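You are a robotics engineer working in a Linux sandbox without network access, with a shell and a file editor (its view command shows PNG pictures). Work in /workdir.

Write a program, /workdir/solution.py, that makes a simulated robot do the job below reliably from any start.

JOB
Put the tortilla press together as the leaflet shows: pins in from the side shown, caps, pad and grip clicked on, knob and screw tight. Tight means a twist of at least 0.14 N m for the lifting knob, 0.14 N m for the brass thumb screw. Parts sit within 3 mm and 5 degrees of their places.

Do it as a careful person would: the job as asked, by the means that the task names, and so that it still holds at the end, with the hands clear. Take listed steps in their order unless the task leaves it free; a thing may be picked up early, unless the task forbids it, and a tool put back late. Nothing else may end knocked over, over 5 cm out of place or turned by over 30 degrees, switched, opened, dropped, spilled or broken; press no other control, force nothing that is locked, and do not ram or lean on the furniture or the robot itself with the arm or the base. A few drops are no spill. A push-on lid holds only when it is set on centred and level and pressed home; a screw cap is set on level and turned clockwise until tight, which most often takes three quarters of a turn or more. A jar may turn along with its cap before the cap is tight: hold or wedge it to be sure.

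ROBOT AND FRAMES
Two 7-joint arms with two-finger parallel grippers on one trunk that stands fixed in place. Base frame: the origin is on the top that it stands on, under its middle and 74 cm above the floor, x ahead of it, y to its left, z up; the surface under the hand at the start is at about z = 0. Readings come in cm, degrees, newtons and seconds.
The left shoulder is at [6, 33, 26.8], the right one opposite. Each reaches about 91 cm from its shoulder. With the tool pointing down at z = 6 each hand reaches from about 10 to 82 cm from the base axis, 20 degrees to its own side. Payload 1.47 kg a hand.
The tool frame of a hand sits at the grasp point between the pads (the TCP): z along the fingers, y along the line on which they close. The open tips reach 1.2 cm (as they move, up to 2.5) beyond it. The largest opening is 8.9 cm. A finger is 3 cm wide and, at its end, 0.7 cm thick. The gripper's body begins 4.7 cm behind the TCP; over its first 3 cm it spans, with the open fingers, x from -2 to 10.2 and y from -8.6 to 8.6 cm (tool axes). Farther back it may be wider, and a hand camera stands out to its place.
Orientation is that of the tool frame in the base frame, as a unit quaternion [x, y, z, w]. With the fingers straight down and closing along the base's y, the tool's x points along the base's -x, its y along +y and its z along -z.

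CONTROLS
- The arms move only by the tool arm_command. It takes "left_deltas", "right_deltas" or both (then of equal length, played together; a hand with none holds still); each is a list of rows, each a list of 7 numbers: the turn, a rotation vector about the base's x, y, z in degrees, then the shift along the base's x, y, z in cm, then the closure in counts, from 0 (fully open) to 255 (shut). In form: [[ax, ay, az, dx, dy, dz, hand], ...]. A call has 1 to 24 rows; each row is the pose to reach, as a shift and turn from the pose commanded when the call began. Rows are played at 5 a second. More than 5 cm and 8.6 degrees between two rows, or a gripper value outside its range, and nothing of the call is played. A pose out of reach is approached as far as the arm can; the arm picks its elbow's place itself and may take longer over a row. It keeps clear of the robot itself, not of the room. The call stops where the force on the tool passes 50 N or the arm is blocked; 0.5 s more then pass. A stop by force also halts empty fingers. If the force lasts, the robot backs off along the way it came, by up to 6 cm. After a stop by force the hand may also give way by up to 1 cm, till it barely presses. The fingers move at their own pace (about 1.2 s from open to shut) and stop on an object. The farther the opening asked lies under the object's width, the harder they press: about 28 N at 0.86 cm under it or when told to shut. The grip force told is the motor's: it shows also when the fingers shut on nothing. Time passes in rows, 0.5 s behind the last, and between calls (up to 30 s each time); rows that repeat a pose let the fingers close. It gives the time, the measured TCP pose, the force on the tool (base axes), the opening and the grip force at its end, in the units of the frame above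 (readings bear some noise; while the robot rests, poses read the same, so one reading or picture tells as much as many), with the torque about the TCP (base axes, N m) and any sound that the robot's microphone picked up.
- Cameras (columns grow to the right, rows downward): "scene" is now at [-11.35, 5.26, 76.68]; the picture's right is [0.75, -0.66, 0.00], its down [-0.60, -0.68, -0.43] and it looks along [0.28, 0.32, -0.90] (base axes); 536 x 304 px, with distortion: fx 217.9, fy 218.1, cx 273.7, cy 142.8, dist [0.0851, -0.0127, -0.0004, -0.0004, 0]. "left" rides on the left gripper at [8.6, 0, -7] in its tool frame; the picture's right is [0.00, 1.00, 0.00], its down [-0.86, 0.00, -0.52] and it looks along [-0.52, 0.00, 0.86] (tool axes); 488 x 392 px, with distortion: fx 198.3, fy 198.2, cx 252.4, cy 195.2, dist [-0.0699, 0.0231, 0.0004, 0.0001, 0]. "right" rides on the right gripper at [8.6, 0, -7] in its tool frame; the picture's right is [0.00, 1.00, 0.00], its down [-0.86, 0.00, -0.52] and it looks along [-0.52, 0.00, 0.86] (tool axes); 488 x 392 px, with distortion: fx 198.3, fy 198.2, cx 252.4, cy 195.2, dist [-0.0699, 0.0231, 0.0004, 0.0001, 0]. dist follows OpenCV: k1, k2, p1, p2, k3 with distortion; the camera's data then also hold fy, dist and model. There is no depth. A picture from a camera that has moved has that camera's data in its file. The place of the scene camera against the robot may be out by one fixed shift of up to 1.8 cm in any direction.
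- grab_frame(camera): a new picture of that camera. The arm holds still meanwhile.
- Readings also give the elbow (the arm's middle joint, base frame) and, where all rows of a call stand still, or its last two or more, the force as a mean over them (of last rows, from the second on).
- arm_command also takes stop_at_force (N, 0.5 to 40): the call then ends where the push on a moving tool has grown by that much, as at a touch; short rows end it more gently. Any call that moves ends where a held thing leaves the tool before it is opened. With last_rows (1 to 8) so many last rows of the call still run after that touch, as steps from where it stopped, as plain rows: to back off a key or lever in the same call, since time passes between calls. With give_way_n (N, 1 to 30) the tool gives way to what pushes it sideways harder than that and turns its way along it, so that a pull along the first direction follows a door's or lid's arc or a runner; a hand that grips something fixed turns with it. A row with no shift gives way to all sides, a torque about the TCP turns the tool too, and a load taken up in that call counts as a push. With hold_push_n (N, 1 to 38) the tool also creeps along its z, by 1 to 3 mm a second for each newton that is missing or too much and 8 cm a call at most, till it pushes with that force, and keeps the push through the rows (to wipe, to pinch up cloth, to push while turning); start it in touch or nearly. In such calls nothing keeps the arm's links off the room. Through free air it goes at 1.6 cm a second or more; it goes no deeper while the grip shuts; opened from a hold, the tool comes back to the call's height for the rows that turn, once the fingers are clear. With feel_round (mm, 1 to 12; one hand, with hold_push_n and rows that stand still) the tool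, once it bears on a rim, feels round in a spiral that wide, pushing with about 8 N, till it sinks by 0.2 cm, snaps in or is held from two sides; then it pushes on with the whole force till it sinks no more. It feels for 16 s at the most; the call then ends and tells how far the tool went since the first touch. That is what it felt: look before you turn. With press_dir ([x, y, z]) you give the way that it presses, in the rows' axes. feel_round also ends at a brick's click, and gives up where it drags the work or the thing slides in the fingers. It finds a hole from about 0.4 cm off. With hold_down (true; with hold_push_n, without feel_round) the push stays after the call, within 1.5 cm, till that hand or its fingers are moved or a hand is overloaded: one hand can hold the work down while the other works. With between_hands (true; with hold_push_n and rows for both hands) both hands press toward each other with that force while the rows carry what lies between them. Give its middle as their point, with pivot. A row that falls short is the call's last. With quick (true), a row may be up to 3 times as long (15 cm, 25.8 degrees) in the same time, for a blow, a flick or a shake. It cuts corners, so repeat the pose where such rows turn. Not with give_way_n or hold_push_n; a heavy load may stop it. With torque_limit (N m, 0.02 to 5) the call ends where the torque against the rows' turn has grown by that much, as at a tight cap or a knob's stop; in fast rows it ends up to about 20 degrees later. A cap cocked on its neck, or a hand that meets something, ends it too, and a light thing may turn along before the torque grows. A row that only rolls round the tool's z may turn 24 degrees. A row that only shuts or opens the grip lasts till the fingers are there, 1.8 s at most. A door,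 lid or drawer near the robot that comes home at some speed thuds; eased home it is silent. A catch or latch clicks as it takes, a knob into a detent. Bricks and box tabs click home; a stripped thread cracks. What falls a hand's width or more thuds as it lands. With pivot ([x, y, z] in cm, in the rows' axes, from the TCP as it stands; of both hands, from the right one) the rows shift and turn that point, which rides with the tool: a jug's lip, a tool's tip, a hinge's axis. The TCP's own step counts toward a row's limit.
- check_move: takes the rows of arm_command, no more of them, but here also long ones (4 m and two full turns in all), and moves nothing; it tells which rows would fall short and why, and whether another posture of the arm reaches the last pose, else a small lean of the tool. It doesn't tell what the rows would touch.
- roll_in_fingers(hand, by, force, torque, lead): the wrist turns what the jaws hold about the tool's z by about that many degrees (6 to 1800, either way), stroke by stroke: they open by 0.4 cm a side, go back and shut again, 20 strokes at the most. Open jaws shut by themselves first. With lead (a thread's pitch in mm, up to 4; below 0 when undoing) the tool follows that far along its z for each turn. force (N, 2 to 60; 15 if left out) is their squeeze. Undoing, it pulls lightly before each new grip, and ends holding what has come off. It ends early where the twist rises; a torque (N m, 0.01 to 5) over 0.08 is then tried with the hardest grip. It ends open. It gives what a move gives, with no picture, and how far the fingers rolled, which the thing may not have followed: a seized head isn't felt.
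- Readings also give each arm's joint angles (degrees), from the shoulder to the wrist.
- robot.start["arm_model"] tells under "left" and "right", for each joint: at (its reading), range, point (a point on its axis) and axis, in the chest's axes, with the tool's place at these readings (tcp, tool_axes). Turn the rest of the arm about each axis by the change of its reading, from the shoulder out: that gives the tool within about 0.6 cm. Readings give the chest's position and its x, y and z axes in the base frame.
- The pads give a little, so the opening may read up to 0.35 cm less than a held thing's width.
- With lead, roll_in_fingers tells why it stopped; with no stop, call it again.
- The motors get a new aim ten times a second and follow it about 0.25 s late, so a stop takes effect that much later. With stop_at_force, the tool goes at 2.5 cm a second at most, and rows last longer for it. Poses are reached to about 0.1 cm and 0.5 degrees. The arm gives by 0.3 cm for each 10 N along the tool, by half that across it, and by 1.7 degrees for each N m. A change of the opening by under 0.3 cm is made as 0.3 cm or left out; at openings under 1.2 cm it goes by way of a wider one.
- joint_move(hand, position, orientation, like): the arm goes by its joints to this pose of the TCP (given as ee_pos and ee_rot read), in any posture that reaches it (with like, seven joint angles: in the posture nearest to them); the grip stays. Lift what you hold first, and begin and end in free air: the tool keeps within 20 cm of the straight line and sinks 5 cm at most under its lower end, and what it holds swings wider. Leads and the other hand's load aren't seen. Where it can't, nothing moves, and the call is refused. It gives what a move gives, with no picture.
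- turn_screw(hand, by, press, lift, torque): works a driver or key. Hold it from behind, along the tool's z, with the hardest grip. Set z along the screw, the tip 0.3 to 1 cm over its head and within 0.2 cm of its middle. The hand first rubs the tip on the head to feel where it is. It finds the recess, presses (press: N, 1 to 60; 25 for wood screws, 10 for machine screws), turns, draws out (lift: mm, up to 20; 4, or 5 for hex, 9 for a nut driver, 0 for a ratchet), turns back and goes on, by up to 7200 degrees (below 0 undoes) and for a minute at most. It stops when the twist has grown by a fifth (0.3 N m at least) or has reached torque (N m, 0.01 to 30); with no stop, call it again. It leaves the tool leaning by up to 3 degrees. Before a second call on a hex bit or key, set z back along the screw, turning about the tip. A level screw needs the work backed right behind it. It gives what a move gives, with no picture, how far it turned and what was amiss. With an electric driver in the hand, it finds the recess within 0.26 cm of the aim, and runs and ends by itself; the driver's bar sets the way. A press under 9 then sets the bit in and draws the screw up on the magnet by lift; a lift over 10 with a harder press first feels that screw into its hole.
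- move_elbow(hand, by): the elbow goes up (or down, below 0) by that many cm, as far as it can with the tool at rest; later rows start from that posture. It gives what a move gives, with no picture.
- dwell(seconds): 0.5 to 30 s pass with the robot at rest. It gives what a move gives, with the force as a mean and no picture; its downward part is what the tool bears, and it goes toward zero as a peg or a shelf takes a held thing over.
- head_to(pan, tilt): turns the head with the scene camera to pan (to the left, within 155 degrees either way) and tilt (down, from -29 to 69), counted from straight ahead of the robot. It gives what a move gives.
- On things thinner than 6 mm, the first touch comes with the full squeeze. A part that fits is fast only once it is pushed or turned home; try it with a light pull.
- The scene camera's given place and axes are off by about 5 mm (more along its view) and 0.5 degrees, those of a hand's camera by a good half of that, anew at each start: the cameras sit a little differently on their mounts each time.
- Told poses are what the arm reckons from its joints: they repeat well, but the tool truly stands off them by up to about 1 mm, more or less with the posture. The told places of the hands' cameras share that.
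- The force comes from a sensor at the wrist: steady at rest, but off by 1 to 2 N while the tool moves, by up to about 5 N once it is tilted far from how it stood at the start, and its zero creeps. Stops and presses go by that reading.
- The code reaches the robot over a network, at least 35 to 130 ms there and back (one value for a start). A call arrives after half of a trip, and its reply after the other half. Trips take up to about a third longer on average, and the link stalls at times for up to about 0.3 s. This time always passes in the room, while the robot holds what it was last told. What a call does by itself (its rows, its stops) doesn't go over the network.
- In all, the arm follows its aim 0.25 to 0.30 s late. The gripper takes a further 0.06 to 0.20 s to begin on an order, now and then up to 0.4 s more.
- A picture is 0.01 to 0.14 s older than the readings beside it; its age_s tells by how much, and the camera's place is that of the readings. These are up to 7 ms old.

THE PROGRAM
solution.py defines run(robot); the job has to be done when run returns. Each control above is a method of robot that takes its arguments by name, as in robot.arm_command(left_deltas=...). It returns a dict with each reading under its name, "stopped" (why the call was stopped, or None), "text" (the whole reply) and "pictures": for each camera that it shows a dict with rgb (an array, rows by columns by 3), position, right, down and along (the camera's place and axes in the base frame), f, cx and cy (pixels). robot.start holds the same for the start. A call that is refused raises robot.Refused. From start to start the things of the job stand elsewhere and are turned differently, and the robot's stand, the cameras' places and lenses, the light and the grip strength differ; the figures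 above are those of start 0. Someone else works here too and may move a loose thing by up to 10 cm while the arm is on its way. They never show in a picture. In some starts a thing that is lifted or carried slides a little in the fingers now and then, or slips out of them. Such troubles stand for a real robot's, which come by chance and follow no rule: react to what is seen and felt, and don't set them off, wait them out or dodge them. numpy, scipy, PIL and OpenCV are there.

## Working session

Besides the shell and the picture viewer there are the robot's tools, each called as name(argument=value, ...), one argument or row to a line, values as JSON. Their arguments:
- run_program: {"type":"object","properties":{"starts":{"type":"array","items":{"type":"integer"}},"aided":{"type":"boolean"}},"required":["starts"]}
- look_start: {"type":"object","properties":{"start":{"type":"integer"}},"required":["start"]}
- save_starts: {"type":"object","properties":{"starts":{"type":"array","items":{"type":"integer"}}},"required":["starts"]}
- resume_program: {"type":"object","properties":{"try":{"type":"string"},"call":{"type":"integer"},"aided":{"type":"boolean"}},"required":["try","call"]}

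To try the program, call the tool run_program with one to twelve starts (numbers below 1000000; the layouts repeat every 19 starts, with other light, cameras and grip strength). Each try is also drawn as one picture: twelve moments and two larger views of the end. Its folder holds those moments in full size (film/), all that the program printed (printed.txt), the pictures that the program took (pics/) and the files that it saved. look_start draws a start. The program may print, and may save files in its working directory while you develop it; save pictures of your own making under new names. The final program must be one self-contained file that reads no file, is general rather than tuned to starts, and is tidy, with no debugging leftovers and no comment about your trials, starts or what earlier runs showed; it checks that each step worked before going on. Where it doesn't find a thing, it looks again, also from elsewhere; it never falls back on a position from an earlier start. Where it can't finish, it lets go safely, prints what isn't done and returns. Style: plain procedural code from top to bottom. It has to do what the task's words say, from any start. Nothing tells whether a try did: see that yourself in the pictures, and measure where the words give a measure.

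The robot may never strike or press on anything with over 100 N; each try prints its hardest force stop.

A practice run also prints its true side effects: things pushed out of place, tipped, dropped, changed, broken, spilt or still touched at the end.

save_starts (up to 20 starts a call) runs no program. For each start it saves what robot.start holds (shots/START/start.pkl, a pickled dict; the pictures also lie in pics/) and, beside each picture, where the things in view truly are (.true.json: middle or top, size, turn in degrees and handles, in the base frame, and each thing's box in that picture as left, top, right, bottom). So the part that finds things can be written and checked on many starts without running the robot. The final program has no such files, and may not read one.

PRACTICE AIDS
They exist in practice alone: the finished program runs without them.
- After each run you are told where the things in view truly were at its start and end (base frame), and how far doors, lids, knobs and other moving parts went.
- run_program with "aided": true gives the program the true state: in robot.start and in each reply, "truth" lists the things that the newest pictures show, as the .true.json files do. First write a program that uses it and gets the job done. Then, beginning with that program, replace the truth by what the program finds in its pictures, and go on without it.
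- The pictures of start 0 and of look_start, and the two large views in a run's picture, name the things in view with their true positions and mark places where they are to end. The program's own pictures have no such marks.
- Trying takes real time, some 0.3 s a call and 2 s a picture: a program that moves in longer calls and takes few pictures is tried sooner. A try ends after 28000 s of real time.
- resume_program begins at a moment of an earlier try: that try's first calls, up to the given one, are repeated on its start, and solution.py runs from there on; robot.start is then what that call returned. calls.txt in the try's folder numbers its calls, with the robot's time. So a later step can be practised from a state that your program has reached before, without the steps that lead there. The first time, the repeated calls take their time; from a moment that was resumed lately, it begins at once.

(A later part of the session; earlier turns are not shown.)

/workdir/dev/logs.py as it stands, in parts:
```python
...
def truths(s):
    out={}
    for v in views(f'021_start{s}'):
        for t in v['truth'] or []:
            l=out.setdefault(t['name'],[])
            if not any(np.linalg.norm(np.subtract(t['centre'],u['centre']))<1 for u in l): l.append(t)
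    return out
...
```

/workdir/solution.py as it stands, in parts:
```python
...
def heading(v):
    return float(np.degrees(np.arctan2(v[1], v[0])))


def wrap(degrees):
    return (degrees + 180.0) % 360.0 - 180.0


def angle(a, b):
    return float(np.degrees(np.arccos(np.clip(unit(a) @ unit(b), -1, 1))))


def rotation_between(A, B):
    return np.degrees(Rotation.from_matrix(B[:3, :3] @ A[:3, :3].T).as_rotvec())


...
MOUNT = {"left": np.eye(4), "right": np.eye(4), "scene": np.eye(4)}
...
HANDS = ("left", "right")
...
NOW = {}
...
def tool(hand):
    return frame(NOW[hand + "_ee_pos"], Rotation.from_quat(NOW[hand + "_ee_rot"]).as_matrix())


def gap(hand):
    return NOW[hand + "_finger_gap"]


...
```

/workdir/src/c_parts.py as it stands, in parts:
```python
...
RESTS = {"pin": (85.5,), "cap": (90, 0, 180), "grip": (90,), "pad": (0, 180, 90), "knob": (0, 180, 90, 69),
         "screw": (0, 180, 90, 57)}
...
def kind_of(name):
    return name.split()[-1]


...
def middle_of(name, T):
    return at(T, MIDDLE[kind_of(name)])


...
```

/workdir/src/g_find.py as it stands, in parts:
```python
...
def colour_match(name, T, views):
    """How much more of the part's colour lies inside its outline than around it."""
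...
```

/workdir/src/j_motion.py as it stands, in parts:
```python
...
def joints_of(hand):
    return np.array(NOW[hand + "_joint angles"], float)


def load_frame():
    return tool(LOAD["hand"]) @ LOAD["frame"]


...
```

```bash
cd /workdir; cat src/m_secure.py src/n_run.py; echo ------; cat dev/x.py; echo -----; cat dev/logs.py
```

```text
# ---------------------------------------------------------------- making the parts fast

def come_to(name, tools, costs, opening, touching):
    """Brings a hand over the handiest of some tool frames, given in the axes of a part's bearer, and looks from there.

    Gives the hand, that frame's index and the view."""
    bearer, maps = SEATS[name][0], obstacles(*touching)
    table = np.array([strain(hand, WORLD[bearer] @ tools, (opening,), maps) + costs for hand in HANDS])
    if not np.isfinite(table.min()):
        make_room()
        raise Trouble("there is no room to work on the %s" % name)
    row, index = np.unravel_index(table.argmin(), table.shape)
    hand, before = HANDS[row], WORLD[bearer]
    travel(hand, shifted(before @ tools[index], 5 * Z))
    set_gap(hand, opening)
    view = look(hand)
    check_bearer(name, [view])
    if apart(before, WORLD[bearer]) > 1.5:
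        raise Trouble("the press has shifted")
    return hand, index, view


def holds_at_seat(name):
    """The fitting grasps of a part on its seat, in its bearer's axes, with what speaks against each."""
    tools, costs = grasps(kind_of(name), True)
    goals = spins(name, SEATS[name][1])
    return (goals[None] @ tools[:, None]).reshape(-1, 4, 4), np.repeat(costs, len(goals))


def out_of_seat(name, view, backs=(0.0,)):
    """Finds a round part on the line of its seat. Tells how far out it stands."""
    seat = WORLD[name] = seat_of(name)
    if not refit(name, [view], np.array([0.08, 0.08, 0.4, 0.02, 0.02, 0.001]), seat @ frame(MIDDLE[kind_of(name)]), [frame(Z * back) for back in backs]):
        lose(name, "is not on its seat")
    return at(inverse(seat), middle_of(name, WORLD[name]))[2] - MIDDLE[kind_of(name)][2]


def press_till_snap(hand, direction, step):
    """Presses on bit by bit. Tells whether a snap was heard."""
    snaps, start, before = NOW["snaps"], tool(hand)[:3, 3], np.array(NOW[hand + "_force"])
    for _ in range(14):
        stopped = move(hand, shifted(tool(hand), direction * step), step)
        if stopped or NOW["snaps"] > snaps or (before - NOW[hand + "_force"]) @ direction > 30 or (tool(hand)[:3, 3] - start) @ direction > 1.5:
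            break
    return NOW["snaps"] > snaps


def check_lying(name):
    """Makes sure that the liner, the plate or the lever lies in its place, and centres it within its hinge's play."""
    hinged = {"plate": "back cap", "lever": "front cap"}.get(name) in DONE
    handles = ("knob", "screw") if hinged and name == "plate" else (name,)
    if len(handles) > 1:
        tools = np.array([SEATS[name][1] @ pointing_down(SEATS[handle][1][:3, 3] + Z * 3.7, yaw, lean) for handle in handles
                          for lean in (0, -15, 15) for yaw in (90, -90)])
        costs = np.zeros(len(tools))
    else:
        tools, costs = holds_at_seat(name)
    hand, index, view = come_to(name, tools, costs, max(OPENING[handle] for handle in handles), handles)
    if not refit(name, [view], IN_PLACE * [1, 1, 2, 6, 3, 3]):
        if hinged:
            raise Trouble("the %s can't be made out" % name)
        lose(name, "is not on its seat")
    off = inverse(seat_of(name)) @ WORLD[name]
    if hinged and abs(at(off, (0, 12 * (name == "lever"), 0))[0]) > 0.12:
        close_at(hand, WORLD["base"] @ tools[index], handles[index * len(handles) // len(tools)])
        let_go(hand, gap(hand) + 1.2)
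        put(name, seat_of(name))
    elif not hinged and (np.linalg.norm(off[:3, 3]) > (0.3 if name == "liner" else 0.45) or np.linalg.norm(rotation_between(np.eye(4), off)) > 4.5):
        del BEARER[name]
        raise Trouble("the %s lies askew" % name)


def push_pin_home(name):
    tools, costs = holds_at_seat(name)
    hand, index, view = come_to(name, tools, costs, OPENING["pin"], (name,))
    out = out_of_seat(name, view, (0.0, 0.8, 1.6))
    if out > 0.17:
        home = WORLD["base"] @ tools[index]
        close_at(hand, shifted(home, seat_of(name)[:3, 2] * out), name)
        left = push(hand, shifted(home, seat_of(name)[:3, 2] * -0.3), 6, 0.2)
        let_go(hand, WIDTH["pin"] + 1.2)
        if left > 0.7:
            raise Trouble("the %s does not go home" % name)
    WORLD[name] = seat_of(name)


def click_cap(name):
    """One finger holds the pin by pressing on its head, while the other squeezes the cap on."""
    pin, tip, slope = name.replace("cap", "pin"), np.array([5.25, SEATS[name][1][1, 3], 3.5]), turn(Y, 6)
    tools = np.array([frame(tip - slope @ X * OPEN_GAP / 2, slope) @ pointing_down((0, 0, 0), yaw, lean) @ frame(-Z * tip_reach(OPEN_GAP))
                      for lean in (0, -12, 12) for yaw in (90, -90)])
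    hand, index, view = come_to(name, tools, np.repeat([0, 1, 1], 2), OPEN_GAP, (name, pin))
    if out_of_seat(pin, view, (0.0, 0.8, 1.6)) > 0.6:
        DONE.discard(pin)
    out = out_of_seat(name, view, (0.2,))
    if pin not in DONE:
        raise Trouble("the %s has slid back" % pin)
    goal, snaps = shifted(WORLD["base"] @ tools[index], WORLD["base"][:3, 0] * max(0.0, out - 0.25)), NOW["snaps"]
    settle(hand, shifted(goal, 1.5 * Z))
    if push(hand, shifted(goal, -0.6 * Z), 6, 0.15) < 1.0:
        pressure = min(22 + 6 * NOW["troubles"], 36)
        play(hand, [tool(hand)] * 8, hold_push_n=pressure)
        CLOSURE[hand] = 255
        play(hand, [tool(hand)] * 6, hold_push_n=pressure)
        set_gap(hand, gap(hand) + 0.5)
    move(hand, shifted(tool(hand), 3 * Z), 1.0)
    if NOW["snaps"] == snaps:
        raise Trouble("the %s has not clicked" % name)
    WORLD[name], WORLD[pin] = seat_of(name), seat_of(pin)


def click_pad(name):
    """Presses the pad home with the shut fingers."""
    top = SEATS[name][1][2, 3] + CORNERS[name][:, 2].max()
    tools = np.array([pointing_down((0, 0, top + 0.5), yaw, lean) @ frame(-Z * tip_reach(0)) for lean in (0, -10, 10) for yaw in range(0, 360, 30)])
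    hand, index, view = come_to(name, tools, np.repeat([0, 1, 1], 12), 0.0, (name,))
    out_of_seat(name, view, (0.1, 0.9))
    goal, snaps = WORLD["plate"] @ tools[index], NOW["snaps"]
    move(hand, shifted(goal, Z))
    push(hand, shifted(goal, -Z), 6, 0.2)
    clicked = NOW["snaps"] > snaps or press_till_snap(hand, -Z, 0.25)
    move(hand, shifted(goal, 3 * Z))
    if not clicked:
        raise Trouble("the pad has not clicked")
    WORLD[name] = seat_of(name)


def click_grip(name):
    """Takes the grip again and pushes it home; faster at each try, so that the press has no time to slide."""
    tools, costs = holds_at_seat(name)
    hand, index, view = come_to(name, tools, costs, OPENING[name], (name, "lever"))
    along = seat_of(name)[:3, 2]
    close_at(hand, shifted(WORLD["lever"] @ tools[index], along * out_of_seat(name, view, (0.3, 1.0))), name)
    start, clicked = tool(hand), press_till_snap(hand, -along, min(0.3 + 0.7 * NOW["troubles"], 2.4))
    move(hand, shifted(tool(hand), 0.25 * along + Z * (start[2, 3] - tool(hand)[2, 3])), 0.5)
    let_go(hand, OPENING[name])
    if not clicked:
        raise Trouble("the grip has not clicked")
    WORLD[name] = seat_of(name)


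def tighten(name):
    """Rolls the knob or the screw down its thread till the twist tells that it is tight."""
    place, run = SEATS[name][1][:3, 3], ENTRY[name][0]
    tools = np.array([pointing_down(place + Z * (3.65 + run), yaw) for yaw in range(0, 360, 15)])
    hand, index, view = come_to(name, tools, 0, WIDTH[name] + 1.3, (name,))
    out = out_of_seat(name, view, (run, 0.0, 1.1))
    goal = frame(middle_of(name, WORLD[name]) * [1, 1, 0] + Z * (seat_of(name)[2, 3] + 3.65 + out), (WORLD["plate"] @ tools[index])[:3, :3])
    close_at(hand, goal, name)
    stopped = None
    for _ in range(2):
        stopped = stopped or call("roll_in_fingers", hand=hand, by=1440, force=15, torque=0.21, lead=1.5 if name == "screw" else 1.0)
    let_go(hand, WIDTH[name] + 1.3)
    view = look(hand)
    check_bearer(name, [view])
    if out_of_seat(name, view, (0.0, run)) > 0.3 or "twist" not in (stopped or ""):
        raise Trouble("the %s is not tight" % name)
    WORLD[name] = seat_of(name)


SECURE = {"liner": check_lying, "plate": check_lying, "lever": check_lying, "pin": push_pin_home, "cap": click_cap,
          "pad": click_pad, "grip": click_grip, "knob": tighten, "screw": tighten}


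# ---------------------------------------------------------------- the job

def work_on(name):
    """Does the next thing that is needed to get a part home."""
    if LOAD and (LOAD["name"] != name or LOAD["misses"] > 2 or not LOAD["way"]["fitting"]):
        set_down()
    elif LOST:
        find(next(iter(LOST)))
    elif not NOW["slid"]:
        make_room()
        NOW["slid"] = True
    elif LOAD:
        deliver(name)
    elif BEARER.get(name) != SEATS[name][0]:
        fetch(name)
    else:
        SECURE[kind_of(name)](name)
        DONE.add(name)


def assemble():
    """Works through the leaflet's steps that are not done. Tells whether all of them are done then."""
    troubles = dict.fromkeys(SEATS, 0)
    while len(DONE) < len(SEATS):
        name = next(name for name in SEATS if name not in DONE)
        try:
            work_on(name)
        except Trouble as trouble:
            print("%s: %s" % (name, trouble))
            troubles[name] += 1
            if LOAD:
                LOAD["misses"] += 1
            if troubles[name] > 12:
                return False
        NOW["troubles"] = troubles[name] if name not in DONE else 0
    return True


def clear_away():
    """Puts down what is still held and takes the hands clear."""
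    for action in (lambda: LOAD and set_down(), lambda: LOAD and let_go(LOAD["hand"], OPEN_GAP), lambda: glide(BUSY[0], PARK[BUSY[0]])):
        try:
            action()
        except Trouble as trouble:
            print(trouble)


def run(robot):
    NOW.update(robot.start, robot=robot, snaps=0, surveys=0, troubles=0, slid=False)
    LOST.update(dict.fromkeys(("base", "board", "liner", "plate", "pad", "knob", "screw")))
    if assemble():
        DONE.difference_update(("plate", "back pin", "lever", "front pin"))
        assemble()
    clear_away()
    missing = [name for name in SEATS if name not in DONE]
    print("Not done: " + ", ".join(missing) if missing else "The press is put together.")
------
import pickle, time
np.set_printoptions(precision=2, suppress=True, linewidth=200)
def say(tag,hand='left'):
    print(tag,'t',NOW['clock'],NOW[hand+'_ee_pos'],'F',NOW[hand+'_force'],'M',NOW[hand+'_moment'],'gap',gap(hand),NOW[hand+'_gripper_force'],NOW['stopped'],[l for l in NOW['text'].split('\n') if not l.startswith(('left','right','chest','head','clock'))])
def truth(name):
    ts=[t for t in (NOW.get('truth') or []) if t['name']==name]
    return [(t['centre'],t['yaw'],t['tilt']) for t in ts]
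def pose_str(T): return '%s yaw %.2f z-axis %s'%(T[:3,3],heading(T[:3,0]),np.round(T[:3,2],3))
def probe(hand,vec,n,step=0.1,limit=25,tag='probe'):
    for i in range(n):
        s=shift(hand,vec,step); say(tag,hand)
        if s or np.linalg.norm(force(hand))>limit: break
def overlay(v,things,name,sc=3):
    im=cv2.resize(v['rgb'][:,:,::-1],None,fx=sc,fy=sc,interpolation=cv2.INTER_CUBIC)
    for i,(part,T) in enumerate(things):
        _,uv,_=seen_edges(v,part,T,hands_in(v)+things[:i]+things[i+1:])
        for u in uv: cv2.circle(im,tuple(int(round(x*16)) for x in (u+.5)*sc-.5),10,(0,255,0),-1,cv2.LINE_AA,4)
    cv2.imwrite(name,im)
def extra(): return [l for l in NOW['text'].split('\n') if not l.startswith(('left','right','chest','head','clock'))]
-----
import pickle,glob,sys,time
for f in sorted(glob.glob('/workdir/src/[a-y]_*.py')): exec(open(f).read())
np.set_printoptions(precision=2, suppress=True, linewidth=200)
def views(run):
    out=pickle.load(open(f'/workdir/runs/{run}/log.pkl','rb'))
    for v in out:
        v['soft']=cv2.GaussianBlur(v['rgb'].astype(np.float32),(0,0),0.7); v['dist']=np.array(v['dist'])
        if 'tools' in v: T,g=v['tools'][v['camera']]; v['hand']=(finger_shapes(g),T); v['gap']=g; v['loads']=[]; v['robot']=robot_shapes(v['joints'],v['camera'])
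    return out
def grid(ims,cols,out):
    H=max(i.shape[0] for i in ims);W=max(i.shape[1] for i in ims)
    ims=[cv2.copyMakeBorder(i,0,H-i.shape[0],0,W-i.shape[1],0) for i in ims]
    while len(ims)%cols: ims.append(ims[0]*0)
    cv2.imwrite(out,np.vstack([np.hstack(ims[i:i+cols]) for i in range(0,len(ims),cols)]))
MOUNTS=pickle.load(open('/workdir/dev/mounts21.pkl','rb'))
def survey21(s,tags=('survey',)):
    WOOD.clear()
    for h in HANDS: MOUNT[h]=MOUNTS[s,h]
    return [v for v in views(f'021_start{s}') if v['tag'] in tags]
def truths(s):
    out={}
    for v in views(f'021_start{s}'):
        for t in v['truth'] or []:
            l=out.setdefault(t['name'],[])
            if not any(np.linalg.norm(np.subtract(t['centre'],u['centre']))<1 for u in l): l.append(t)
    return out
TN={'base':'press base','board':'parts board','liner':'press liner','plate':'top plate','pad':'lever pad','knob':'lifting knob','screw':'brass thumb screw','lever':'press lever','grip':'lever grip','pin':'hinge pin','cap':'pin cap'}
```

```bash
cd /workdir; python3 - <<'E'
exec(open('dev/logs.py').read())
t=truths(4)
for k,v in t.items():
    for u in v: print(k,{a:b for a,b in u.items() if a!='box'})
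E
cat dev/e14.py; tail -30 runs/024_start4/printed.txt | cut -c1-300; ls runs | tail -20
```

```text
press base {'name': 'press base', 'centre': [37.0, 27.6, 2.4], 'size': [15.6, 22.8, 4.8], 'yaw': 74.0, 'tilt': 0, 'foot_top_z': [0.0, 4.8]}
press liner {'name': 'press liner', 'centre': [45.0, 50.4, 1.2], 'size': [17.0, 14.0, 2.4], 'yaw': 90.0, 'tilt': 0, 'foot_top_z': [0.0, 2.4]}
top plate {'name': 'top plate', 'centre': [23.3, 52.1, 1.6], 'size': [15.6, 18.6, 3.1], 'yaw': 134.0, 'tilt': 1, 'foot_top_z': [-0.1, 3.4]}
press lever {'name': 'press lever', 'centre': [31.7, 11.8, 3.3], 'size': [3.6, 5.1, 20.8], 'yaw': -92.0, 'tilt': 90, 'foot_top_z': [0.8, 5.9]}
hinge pin {'name': 'hinge pin', 'centre': [21.2, 2.9, 2.1], 'size': [1.6, 1.6, 9.1], 'yaw': 178.0, 'tilt': 90, 'foot_top_z': [1.1, 3.1]}
hinge pin {'name': 'hinge pin', 'centre': [26.2, 2.7, 2.1], 'size': [1.6, 1.6, 9.1], 'yaw': 178.0, 'tilt': 90, 'foot_top_z': [1.1, 3.1]}
pin cap {'name': 'pin cap', 'centre': [21.0, -4.2, 1.6], 'size': [1.6, 1.6, 1.8], 'yaw': 178.0, 'tilt': 90, 'foot_top_z': [0.7, 2.5]}
pin cap {'name': 'pin cap', 'centre': [26.0, -4.4, 1.6], 'size': [1.6, 1.6, 1.8], 'yaw': 178.0, 'tilt': 90, 'foot_top_z': [0.7, 2.5]}
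lever pad {'name': 'lever pad', 'centre': [36.4, -4.2, 1.5], 'size': [2.4, 2.4, 1.4], 'yaw': -50.0, 'tilt': 0, 'foot_top_z': [0.8, 2.2]}
lifting knob {'name': 'lifting knob', 'centre': [12.1, 0.8, 1.5], 'size': [2.8, 2.8, 2.9], 'yaw': -12.0, 'tilt': 0, 'foot_top_z': [0.0, 2.9]}
brass thumb screw {'name': 'brass thumb screw', 'centre': [51.4, -8.2, 1.3], 'size': [2.5, 2.5, 2.6], 'yaw': -174.0, 'tilt': 0, 'foot_top_z': [0.0, 2.6]}
lever grip {'name': 'lever grip', 'centre': [38.4, 4.9, 1.9], 'size': [2.2, 2.2, 7.8], 'yaw': -92.0, 'tilt': 90, 'foot_top_z': [0.6, 3.1]}
parts board {'name': 'parts board', 'centre': [32.7, 4.3, 2.6], 'size': [21.0, 28.0, 5.2], 'yaw': -92.0, 'tilt': 0, 'foot_top_z': [0.0, 5.2]}
sausage slice {'name': 'sausage slice', 'centre': [29.0, -12.7, 1.5], 'size': [3.0, 3.0, 1.6], 'yaw': -98.0, 'tilt': 0, 'foot_top_z': [0.7, 2.3]}
sausage slice {'name': 'sausage slice', 'centre': [35.5, -12.7, 1.5], 'size': [3.0, 3.0, 1.6], 'yaw': -90.0, 'tilt': 0, 'foot_top_z': [0.7, 2.3]}
sausage slice {'name': 'sausage slice', 'centre': [42.0, -12.7, 1.5], 'size': [3.0, 3.0, 1.6], 'yaw': -82.0, 'tilt': 0, 'foot_top_z': [0.7, 2.3]}
cheese cube {'name': 'cheese cube', 'centre': [29.0, -18.7, 1.7], 'size': [2.0, 2.0, 2.0], 'yaw': -98.0, 'tilt': 0, 'foot_top_z': [0.7, 2.7]}
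cheese cube {'name': 'cheese cube', 'centre': [35.5, -18.7, 1.7], 'size': [2.0, 2.0, 2.0], 'yaw': -90.0, 'tilt': 0, 'foot_top_z': [0.7, 2.7]}
ranch pot {'name': 'ranch pot', 'centre': [21.5, -54.0, 2.0], 'size': [5.0, 5.0, 4.0], 'yaw': -90.0, 'tilt': 0, 'foot_top_z': [0.0, 4.0]}
steel pick {'name': 'steel pick', 'centre': [22.3, -41.0, 5.8], 'size': [0.4, 0.3, 10.5], 'yaw': -90.0, 'tilt': 2, 'foot_top_z': [0.5, 11.0]}
steel pick {'name': 'steel pick', 'centre': [22.3, -37.0, 5.8], 'size': [0.4, 0.3, 10.5], 'yaw': -90.0, 'tilt': 2, 'foot_top_z': [0.5, 11.0]}
steel pick {'name': 'steel pick', 'centre': [22.3, -33.0, 5.8], 'size': [0.4, 0.3, 10.5], 'yaw': -90.0, 'tilt': 2, 'foot_top_z': [0.5, 11.0]}
rubber pad {'name': 'rubber pad', 'centre': [25.1, 48.8, 0.1], 'size': [13.0, 13.0, 0.2], 'yaw': -87.0, 'tilt': 0, 'foot_top_z': [0.0, 0.2]}
press leaflet {'name': 'press leaflet', 'centre': [63.2, 26.2, 13.3], 'size': [42.0, 19.3, 26.5], 'yaw': -90.0, 'tilt': 0, 'foot_top_z': [0.0, 26.5]}
def run(robot):
    begin(robot); log=[]
    def snap(hand,tag):
        v=look(hand); log.append(dict(tag=tag,camera=hand,told=v['told'],rgb=v['rgb'],focal=v['focal'],centre=v['centre'],dist=v['dist'],tools=v['tools'],truth=NOW['truth'],joints={h:NOW[h+'_joint angles'] for h in HANDS}))
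    def go(hand,T):
        try: s=swing(hand,T); return not s
        except Exception as e: print(hand,T[:3,3],repr(e)[:200]); return False
    base=[t for t in robot.start['truth'] if t['name']=='press base'][0]
    park={'left':pointing_down((14,72,36),70),'right':pointing_down((20,-58,34),-50)}
    go('left',park['left'])
    for x,y in ((30,12),(30,-12)):
        if go('right',pointing_down((x,y,34),10,-15)): snap('right','survey')
    for g in (5,2,8.9):
        set_gap('right',g); snap('right','fingers')
    go('right',park['right'])
    for x,y in ((27,78),(30,57),(30,35)):
        if go('left',pointing_down((x,y,34),10,-15)): snap('left','survey')
    for g in (2,8.9,5):
        set_gap('left',g); snap('left','fingers')
    c=np.array(base['centre']); ly=[t for t in robot.start['truth'] if t['name']=='press leaflet']
    h=heading(c-SHOULDER['left'])
    if go('left',pointing_down((36,ly[0]['centre'][1] if ly else c[1],26),0,-80)): snap('left','leaflet')
    p=c+unit((c-SHOULDER['left'])*[1,1,0])*max(0,26-np.linalg.norm((c-SHOULDER['left'])[:2]))
    for yaw in (h-140,h-50,h+50,h+140):
        if go('left',pointing_down((p[0],p[1],14),yaw)): snap('left','base')
    pickle.dump(log,open('log.pkl','wb')); print(NOW['clock'])
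[([29.4, 51.1, 3.5], 28.0, 1)]
released [([29.4, 51.1, 3.5], 28.0, 1)]
pull [-0.1 -0.2 -0.3]
[([29.4, 51.1, 4.0], 28.0, 1)]
turned [ 0.3 -0.8  0.1] []
released [([29.5, 51.0, 3.5], -2.0, 1)]
pull [-0.8 -0.6 -3.7]
[([29.5, 50.9, 3.8], -3.0, 2)]
52.0 [-32.0, -12.8, -6.1, 163.9, -3.3, 28.8, -15.1]
roll t 71.8 [29.21, 50.81, 5.43] F [-0.1, -0.2, -0.2] M [0.03, -0.01, 0.0] gap 4.13 0.1 None ['fingers rolled: 360.0', 'strokes: 3']
[10.9, -20.1, -55.1, 163.2, -31.4, 32.6, -175.3]
[([29.3, 50.9, 3.3], -2.0, 0)]
[51.29 -8.26  0.  ] yaw -0.00 z-axis [0. 0. 1.] 0.9857142857142858
screw grip t 87.7 [51.31, -8.29, 3.62] F [-0.3, 0.2, 0.2] M [-0.02, -0.04, 0.0] gap 2.48 28.5 None []
94.1 [-54.8, -13.7, -2.2, 162.5, -1.1, 30.9, -5.8] [-56.79 -13.74   0.03 162.46  -0.25  31.06  -6.39]
[-0.04  0.    3.62] yaw 9.76 z-axis [ 0.01  0.   -1.  ] [-0.    0.01  3.62] yaw 9.76 z-axis [ 0.01 -0.   -1.  ] 0.06666666666666667
[24.39 53.21  0.14] yaw 131.14 z-axis [-0.01  0.01  1.  ] 0.7777777777777778
[ 4.97 -2.16  1.2 ] [-0.1 -0.1  0.1] []
[([51.8, -9.2, 0.9], 176.0, 56)]
released [([51.8, -9.2, 0.9], 176.0, 56)]
pull [-0.2 -0.1  0. ]
[([51.8, -9.2, 0.9], 176.0, 56)]
turned [ 0.  -0.1  0.1] []
released [([51.8, -9.2, 0.9], 176.0, 56)]
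pull [ 0.  -0.1 -0.2]
[([51.8, -9.2, 0.9], 176.0, 56)]
120.1 [-50.5, -8.7, -6.7, 162.6, -2.4, 25.9, -35.0]
roll t 122.2 [22.71, 58.41, 4.48] F [-0.3, -0.2, 0.3] M [-0.01, -0.03, -0.01] gap 0.0 16.2 the jaws are shut, and hold nothing ['fingers rolled: 0.0', 'strokes: 0', 'stopped: the jaws are shut, and hold nothing']
[-50.5, -8.7, -6.7, 162.6, -2.5, 25.9, -35.0]
[([51.8, -9.2, 0.9], 176.0, 56)]
017_start1
018_start1
019_start1
020_start1
021_start0
021_start10
021_start11
021_start12
021_start2
021_start3
021_start4
021_start5
021_start6
021_start7
021_start8
021_start9
022_start1
023_start9
024_start4
025_start4
```

```bash
cd /workdir; df -h . | tail -1; cp dev/x.py old/x_old.py; cat > dev/x.py <<'E'


# ======================================================== development logger
import pickle, time, traceback, copy
np.set_printoptions(precision=2, suppress=True, linewidth=200)
TN={'base':'press base','board':'parts board','liner':'press liner','plate':'top plate','pad':'lever pad','knob':'lifting knob','screw':'brass thumb screw','lever':'press lever','grip':'lever grip','pin':'hinge pin','cap':'pin cap'}
_LOG=open('log.txt','w'); _N=[0]; _VIEWS=[]; _STATES=[]; _DEPTH=[0]
def log(*a):
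    print('%4d %6.1f'%(_N[0],NOW.get('clock',0)),'  '*_DEPTH[0]+' '.join(str(x) for x in a),file=_LOG,flush=True)
def ps(T): return '%s x%.1f z%s'%(T[:3,3],heading(T[:3,0]),np.round(T[:3,2],3))
def terr(name,T):
    if T is None: return ''
    k=kind_of(name); ts=[t for t in (NOW.get('truth') or []) if t['name']==TN[k]]
    if not ts: return ''
    m=middle_of(name,T); t=min(ts,key=lambda t:np.linalg.norm(m-t['centre']))
    if k in RESTS: return 'ERR %s tilt %.0f/%s'%(m-t['centre'],angle(T[:3,2],Z),t['tilt'])
    yaw=heading(T[:3,0])
    return 'ERR %s yaw %.1f'%(m-t['centre'],wrap(yaw-t['yaw']))
class _Spy:
    def __init__(s,r): s._r=r; s.start=r.start; s.Refused=r.Refused
    def __getattr__(s,n):
        f=getattr(s._r,n)
        def g(**k):
            _N[0]+=1
            try: r=f(**k)
            except s._r.Refused as e:
                log('REFUSED',n,str(e)[:200]); raise
            if n=='grab_frame':
                if 'truth' in r: NOW['truth']=r['truth']
                return r
            h=k.get('hand') or ('left' if 'left_deltas' in k else 'right')
            ex=[l for l in r['text'].split('\n') if l.startswith(('heard','fingers rolled'))]
            F=np.array(r[h+'_force'])
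            if r['stopped'] or ex or np.linalg.norm(F)>4 or n!='arm_command':
                log('.',n[:5],h[0],r[h+'_ee_pos'],'F',F,'gap',r[h+'_finger_gap'],(r['stopped'] or '')[:70],ex or '','t=%.1f'%r['clock'])
            return r
        return g
def _wrap(fn,before=None,after=None,indent=False):
    f=globals()[fn]
    def g(*a,**k):
        if before: log(before(*a,**k))
        _DEPTH[0]+=indent; t0=time.process_time()
        try: r=f(*a,**k)
        finally: _DEPTH[0]-=indent
        if after:
            s=after(r,*a,**k)
            if s: log(s+(' cpu %.1f'%(time.process_time()-t0) if time.process_time()-t0>1 else ''))
        return r
    globals()[fn]=g
def _state(): return copy.deepcopy(dict(WORLD=WORLD,BEARER=BEARER,MOUNT=MOUNT,LOAD=LOAD,LOST=LOST,DONE=DONE,FAILED=FAILED,BUSY=BUSY,CLOSURE=CLOSURE,WOOD=WOOD,NOW={k:v for k,v in NOW.items() if k not in ('robot','pictures','arm_model')}))
def _looked(v,hand):
    _VIEWS.append(dict(call=_N[0],camera=hand,told=v['told'],focal=v['focal'],centre=v['centre'],dist=v['dist'],tool=v['hand'][1],gap=v['gap'],joints={h:joints_of(h) for h in HANDS},state=_state()))
    return 'look %s %s'%(hand,ps(tool(hand)))
def _work(name):
    _STATES.append((_N[0],name,_state())); return '== work_on '+name
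def _way(w): return w and '%s cost %.1f start-tool %s goal-tool %s'%(w['hand'],w['cost'],ps(w['start']@w['grasp']),ps(w['goal']@w['grasp']))
_wrap('look',after=_looked)
_wrap('work_on',before=_work,indent=True)
_wrap('fit_mount',after=lambda r,v:'mount %s share %.2f'%(r[0][:3,3],r[1]))
_wrap('search',after=lambda r,n,*a:'search %s mark %.2f %s %s'%(n,r[0],r[1] is not None and ps(r[1]),terr(n,r[1])))
_wrap('way_to_seat',after=lambda r,n,s:_DEPTH[0]<=2 and 'way_to_seat %s'%_way(r))
_wrap('way_by_table',after=lambda r,n,s:'way_by_table %s'%_way(r),indent=True)
_wrap('roomier_place',after=lambda r:'roomier %s from %s'%(r is not None and ps(r),ps(WORLD['base'])))
_wrap('push',after=lambda r,h,g,l,*a:'push left %.2f lim %s at %s'%(r,l,tool(h)[:3,3]))
_wrap('travel',after=lambda r,h,g:'travelled %s %s q%s'%(h,ps(tool(h)),joints_of(h).round(0)))
_wrap('out_of_seat',after=lambda r,n,*a:'out_of_seat %s %.2f'%(n,r))
_wrap('close_at',after=lambda r,h,g,n:'closed on %s gap %.2f at %s'%(n,gap(h),ps(tool(h))))
_wrap('let_go',after=lambda r,h,o:'let go')
_LAST={}
_fit=fit
def fit(name,T,views,*a,**k):
    r=_fit(name,T,views,*a,**k); _LAST.setdefault('shares',[]).append(r[1]); return r
_judged=judged
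def judged(*a,**k):
    r=_judged(*a,**k); _LAST.setdefault('marks',[]).append(r[0]); return r
def _clear(f):
    def g(*a,**k):
        _LAST.clear(); return f(*a,**k)
    return g
for _n in ('refit','check_loose','check_load'): globals()[_n]=_clear(globals()[_n])
_wrap('refit',after=lambda r,n,v,*a,**k:'refit %s %s share %.2f col %.2f %s %s'%(n,r,max(_LAST['shares']),colour_match(n,WORLD[n],v),ps(WORLD[n]),terr(n,WORLD[n])))
_wrap('check_loose',after=lambda r,n,v:'loose %s mark %.2f %s %s'%(n,max(_LAST['marks']),ps(WORLD[n]),terr(n,WORLD[n])))
_wrap('check_load',after=lambda r,v:'load share %.2f n%d moved %s turned %s %s'%(max(_LAST['shares']),len(_LAST['shares']),middle_of(LOAD['name'],LOAD['frame'])-middle_of(LOAD['name'],LOAD['taken']),rotation_between(LOAD['taken'],LOAD['frame']).round(1),terr(LOAD['name'],load_frame())))
_wrap('lose',before=lambda n,w:'LOSE %s %s marks %s'%(n,w,np.round(max(_LAST.get('marks',[0])),2)))
for _n in ('find','fetch','deliver','set_down','make_room','clear_away'): _wrap(_n,before=lambda *a,_n=_n:_n+' '+' '.join(a),indent=True)
_print=print
def print(*a,**k):
    if 'file' not in k: log('PRINT',*a); _print('[%d %.0f]'%(_N[0],NOW.get('clock',0)),*a)
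    else: _print(*a,**k)
_run=run
def run(robot):
    try: _run(_Spy(robot))
    except Exception:
        print(traceback.format_exc()[-1200:])
    finally:
        pickle.dump(dict(views=_VIEWS,states=_STATES,ROOM={k:(v.astype(np.float16) if v.dtype.kind=='f' else v) for k,v in ROOM.items()}),open('log.pkl','wb'))
        print('cpu %.0f'%time.process_time())
E
cat > dev/mk.sh <<'E'
#!/bin/bash
# mk.sh [experiment.py] : library + logger + experiment -> solution.py
cd /workdir; cat $(ls src/[a-y]_*.py) dev/x.py $1 > solution.py; python3 -c "import ast;ast.parse(open('solution.py').read())"; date
E
dev/mk.sh; python3 -m pyflakes solution.py 2>&1 | head; mkdir -p /tmp/t && cd /tmp/t && python3 -c "exec(open('/workdir/solution.py').read()); print('ok')"; head -5 /workdir/runs/024_start4/calls.txt | cut -c1-200; ls /workdir/runs/024_start4/pics | head
```

```text
/dev/vda        252G  1.9G   80G   3% /
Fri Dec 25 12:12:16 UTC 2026
python3.13: No module named pyflakes
[0 0] ok
1 3.3 s joint_move
2 6.5 s joint_move
3 8.3 s arm_command
4 8.3 s grab_frame
5 10.2 s arm_command
000_left.json
000_left.png
000_right.json
000_right.png
000_scene.json
000_scene.png
005_left.json
005_left.png
007_left.json
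007_left.png
```

run_program(
  starts=[1,4,9],
  aided=true,
)

```text
start 1: the program ran to its end; ended at 617 s after 372 calls; force stops 0; side effects: none; picture: runs/026_start1/film.png
truly, at the start (base frame, cm): press base middle [30.2, 26.7, 2.4], turned -85.0 degrees; press liner middle [40.3, 49.4, 1.2], turned -92.0 degrees; top plate middle [19.4, 47.5, 1.6], turned 9.0 degrees; press lever middle [28.8, 10.9, 3.3], turned -93.0 degrees; hinge pin middle [18.1, 2.2, 2.1], turned 177.0 degrees; hinge pin middle [23.1, 1.9, 2.1], turned 177.0 degrees; pin cap middle [17.7, -4.9, 1.6], turned 177.0 degrees; pin cap middle [22.7, -5.2, 1.6], turned 177.0 degrees; lever pad middle [47.5, 19.0, 0.7], turned -90.0 degrees; lifting knob middle [48.2, -0.8, 1.5], turned 64.0 degrees; brass thumb screw middle [28.3, -4.5, 2.1], turned 139.0 degrees; lever grip middle [35.3, 3.8, 1.9], turned -93.0 degrees; press leaflet middle [62.8, 25.3, 13.3], turned -91.0 degrees; rubber pad middle [23.8, 50.5, 0.1], turned -85.0 degrees; sausage slice middle [42.0, -12.7, 1.5], turned -82.0 degrees; parts board middle [29.6, 3.3, 2.6], turned -93.0 degrees
truly, at the end (base frame, cm): press base middle [34.4, 26.5, 2.4], turned -86.0 degrees; press liner middle [34.5, 25.0, 3.4], turned -86.0 degrees; top plate middle [35.9, 26.5, 4.0], turned -86.0 degrees; press lever middle [28.8, 10.9, 3.3], turned -93.0 degrees; hinge pin middle [18.1, 2.2, 2.1], turned 177.0 degrees; hinge pin middle [43.9, 27.5, 3.5], turned -176.0 degrees; pin cap middle [17.7, -4.9, 1.6], turned 177.0 degrees; lever pad middle [37.6, 51.0, 0.7], turned 85.0 degrees; lifting knob middle [48.2, -0.8, 1.5], turned 64.0 degrees; brass thumb screw middle [28.3, -4.5, 2.1],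 turned 139.0 degrees; lever grip middle [35.3, 3.8, 1.9], turned -93.0 degrees; steel pick middle [22.3, -37.0, 5.8], turned -90.0 degrees; steel pick middle [22.3, -41.0, 5.8], turned -90.0 degrees; steel pick middle [22.3, -33.0, 5.8], turned -90.0 degrees; pick rest middle [22.5, -37.0, 1.3], turned -90.0 degrees; skewer stand middle [37.5, -37.0, 1.5], turned -90.0 degrees
[55 98] liner: the base has been moved
[191 300] pad: the base has been moved
[198 310] pad: the base can't be found
[204 322] pad: the base can't be found
[212 339] pad: the pad has been set down
[256 413] pad: the base has been moved
[262 422] pad: the base can't be found
[268 435] pad: the base can't be found
[275 448] pad: the pad has been set down
[304 496] pad: the base can't be found
[350 575] pad: the base has been moved
[356 584] pad: the base can't be found
[362 597] pad: the base can't be found
[369 611] pad: the pad has been set down
[372 617] Not done: pad, knob, screw, lever, front pin, front cap, grip
[372 617] cpu 79

start 4: the program ran to its end; ended at 534 s after 315 calls; force stops 0; side effects: none; picture: runs/026_start4/film.png
truly, at the start (base frame, cm): press base middle [37.0, 27.6, 2.4], turned 74.0 degrees; press liner middle [45.0, 50.4, 1.2], turned 90.0 degrees; top plate middle [23.3, 52.1, 1.6], turned 134.0 degrees; press lever middle [31.7, 11.8, 3.3], turned -92.0 degrees; hinge pin middle [21.2, 2.9, 2.1], turned 178.0 degrees; hinge pin middle [26.2, 2.7, 2.1], turned 178.0 degrees; pin cap middle [21.0, -4.2, 1.6], turned 178.0 degrees; pin cap middle [26.0, -4.4, 1.6], turned 178.0 degrees; lever pad middle [36.4, -4.2, 1.5], turned -50.0 degrees; lifting knob middle [12.1, 0.8, 1.5], turned -12.0 degrees; brass thumb screw middle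 [51.4, -8.2, 1.3], turned -174.0 degrees; lever grip middle [38.4, 4.9, 1.9], turned -92.0 degrees; sausage slice middle [42.0, -12.7, 1.5], turned -82.0 degrees; parts board middle [32.7, 4.3, 2.6], turned -92.0 degrees; sausage slice middle [35.5, -12.7, 1.5], turned -90.0 degrees; cheese cube middle [42.0, -18.7, 1.7], turned -82.0 degrees
truly, at the end (base frame, cm): press base middle [38.2, 27.7, 2.4], turned 78.0 degrees; press liner middle [38.5, 29.2, 3.4], turned 78.0 degrees; top plate middle [36.8, 27.9, 4.0], turned 78.0 degrees; press lever middle [31.8, 11.8, 3.3], turned -92.0 degrees; hinge pin middle [21.3, 2.8, 2.1], turned 178.0 degrees; hinge pin middle [28.5, 28.2, 3.6], turned -6.0 degrees; pin cap middle [21.1, -4.2, 1.6], turned 178.0 degrees; pin cap middle [32.5, 36.4, 0.8], turned -52.0 degrees; lever pad middle [36.5, -4.1, 1.5], turned -50.0 degrees; lifting knob middle [12.1, 0.8, 1.5], turned -12.0 degrees; brass thumb screw middle [51.4, -8.2, 1.3], turned -174.0 degrees; lever grip middle [38.5, 4.9, 1.9], turned -92.0 degrees; steel pick middle [22.3, -37.0, 5.8], turned -90.0 degrees; steel pick middle [22.3, -41.0, 5.8], turned -90.0 degrees; steel pick middle [22.3, -33.0, 5.8], turned -90.0 degrees; pick rest middle [22.5, -37.0, 1.3], turned -90.0 degrees
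[115 185] back pin: the back pin or its seat has shifted
[119 190] back pin: the back pin or its seat has shifted
[158 251] back cap: the base has been moved
[165 263] back cap: the base can't be found
[171 275] back cap: the base can't be found
[178 290] back cap: the back cap has been set down
[214 350] back cap: the back cap lies otherwise than it seemed
[216 362] back cap: the back cap lies otherwise than it seemed
[218 365] back cap: the back cap lies otherwise than it seemed
[220 376] back cap: the back cap lies otherwise than it seemed
[252 432] back cap: the back cap has not clicked
[256 435] back cap: the back pin has slid back
[282 479] back cap: the back cap has not clicked
[286 483] back cap: the back pin has slid back
[312 526] back cap: the back cap has not clicked
[315 534] Not done: back cap, pad, knob, screw, lever, front pin, front cap, grip
[315 534] cpu 58

start 9: the program ran to its end; ended at 864 s after 510 calls; force stops 0; side effects: none; picture: runs/026_start9/film.png
truly, at the start (base frame, cm): press base middle [33.0, 10.8, 2.4], turned -94.0 degrees; press liner middle [41.4, 30.1, 1.2], turned -88.0 degrees; top plate middle [21.9, 32.3, 1.6], turned 8.0 degrees; press lever middle [32.7, -8.5, 3.3], turned -90.0 degrees; hinge pin middle [22.6, -17.8, 2.1], turned -180.0 degrees; hinge pin middle [27.6, -17.8, 2.1], turned -180.0 degrees; pin cap middle [22.6, -24.9, 1.6], turned 180.0 degrees; pin cap middle [27.6, -24.9, 1.6], turned 180.0 degrees; lever pad middle [40.1, -25.9, 1.5], turned -162.0 degrees; lifting knob middle [7.7, 6.2, 1.5], turned -138.0 degrees; brass thumb screw middle [37.5, -3.0, 1.3], turned 48.0 degrees; lever grip middle [39.7, -15.1, 1.9], turned -90.0 degrees; parts board middle [34.0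, -16.0, 2.6], turned -90.0 degrees; sausage slice middle [42.0, -32.7, 1.5], turned -82.0 degrees; sausage slice middle [35.5, -32.7, 1.5], turned -90.0 degrees; sausage slice middle [29.0, -32.7, 1.5], turned -98.0 degrees
truly, at the end (base frame, cm): press base middle [32.9, 10.7, 2.4], turned -94.0 degrees; press liner middle [32.8, 9.2, 3.4], turned -94.0 degrees; top plate middle [34.4, 10.6, 4.0], turned -94.0 degrees; press lever middle [32.7, -8.5, 3.3], turned -90.0 degrees; hinge pin middle [22.6, -17.8, 2.1], turned -180.0 degrees; hinge pin middle [42.5, 10.3, 3.5], turned 177.0 degrees; pin cap middle [22.6, -24.9, 1.6], turned 180.0 degrees; pin cap middle [42.0, 30.6, 0.8], turned 91.0 degrees; lever pad middle [40.1, -25.9, 1.5], turned -162.0 degrees; lifting knob middle [7.7, 6.2, 1.5], turned -138.0 degrees; brass thumb screw middle [37.5, -3.0, 1.3], turned 48.0 degrees; lever grip middle [39.7, -15.1, 1.9], turned -90.0 degrees; steel pick middle [22.3, -53.0, 5.8], turned -90.0 degrees; cheese cube middle [29.0, -38.7, 1.7], turned -98.0 degrees; sausage slice middle [29.0, -32.7, 1.5], turned -98.0 degrees; cheese cube middle [35.5, -38.7, 1.7], turned -90.0 degrees
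[77 139] plate: the base has been moved
[83 148] plate: the base can't be found
[89 161] plate: the base can't be found
[96 173] plate: the plate has been set down
[158 265] back pin: the back pin stops short of its seat
[166 277] plate: the back pin has been set down
[200 328] back pin: the back pin stops short of its seat
[208 340] plate: the back pin has been set down
[258 411] back cap: the base has been moved
[265 424] back cap: the base can't be found
[271 436] back cap: the base can't be found
[278 450] back cap: the back cap has been set down
[310 501] back cap: the base can't be found
[341 558] back cap: the base can't be found
[389 639] back cap: the base has been moved
[395 651] back cap: the base can't be found
[401 664] back cap: the base can't be found
[408 677] back cap: the back cap has been set down
[439 728] back cap: the base can't be found
[470 785] back cap: the base can't be found
[507 854] back cap: the back cap lies otherwise than it seemed
[510 864] Not done: back cap, pad, knob, screw, lever, front pin, front cap, grip
[510 864] cpu 116
```

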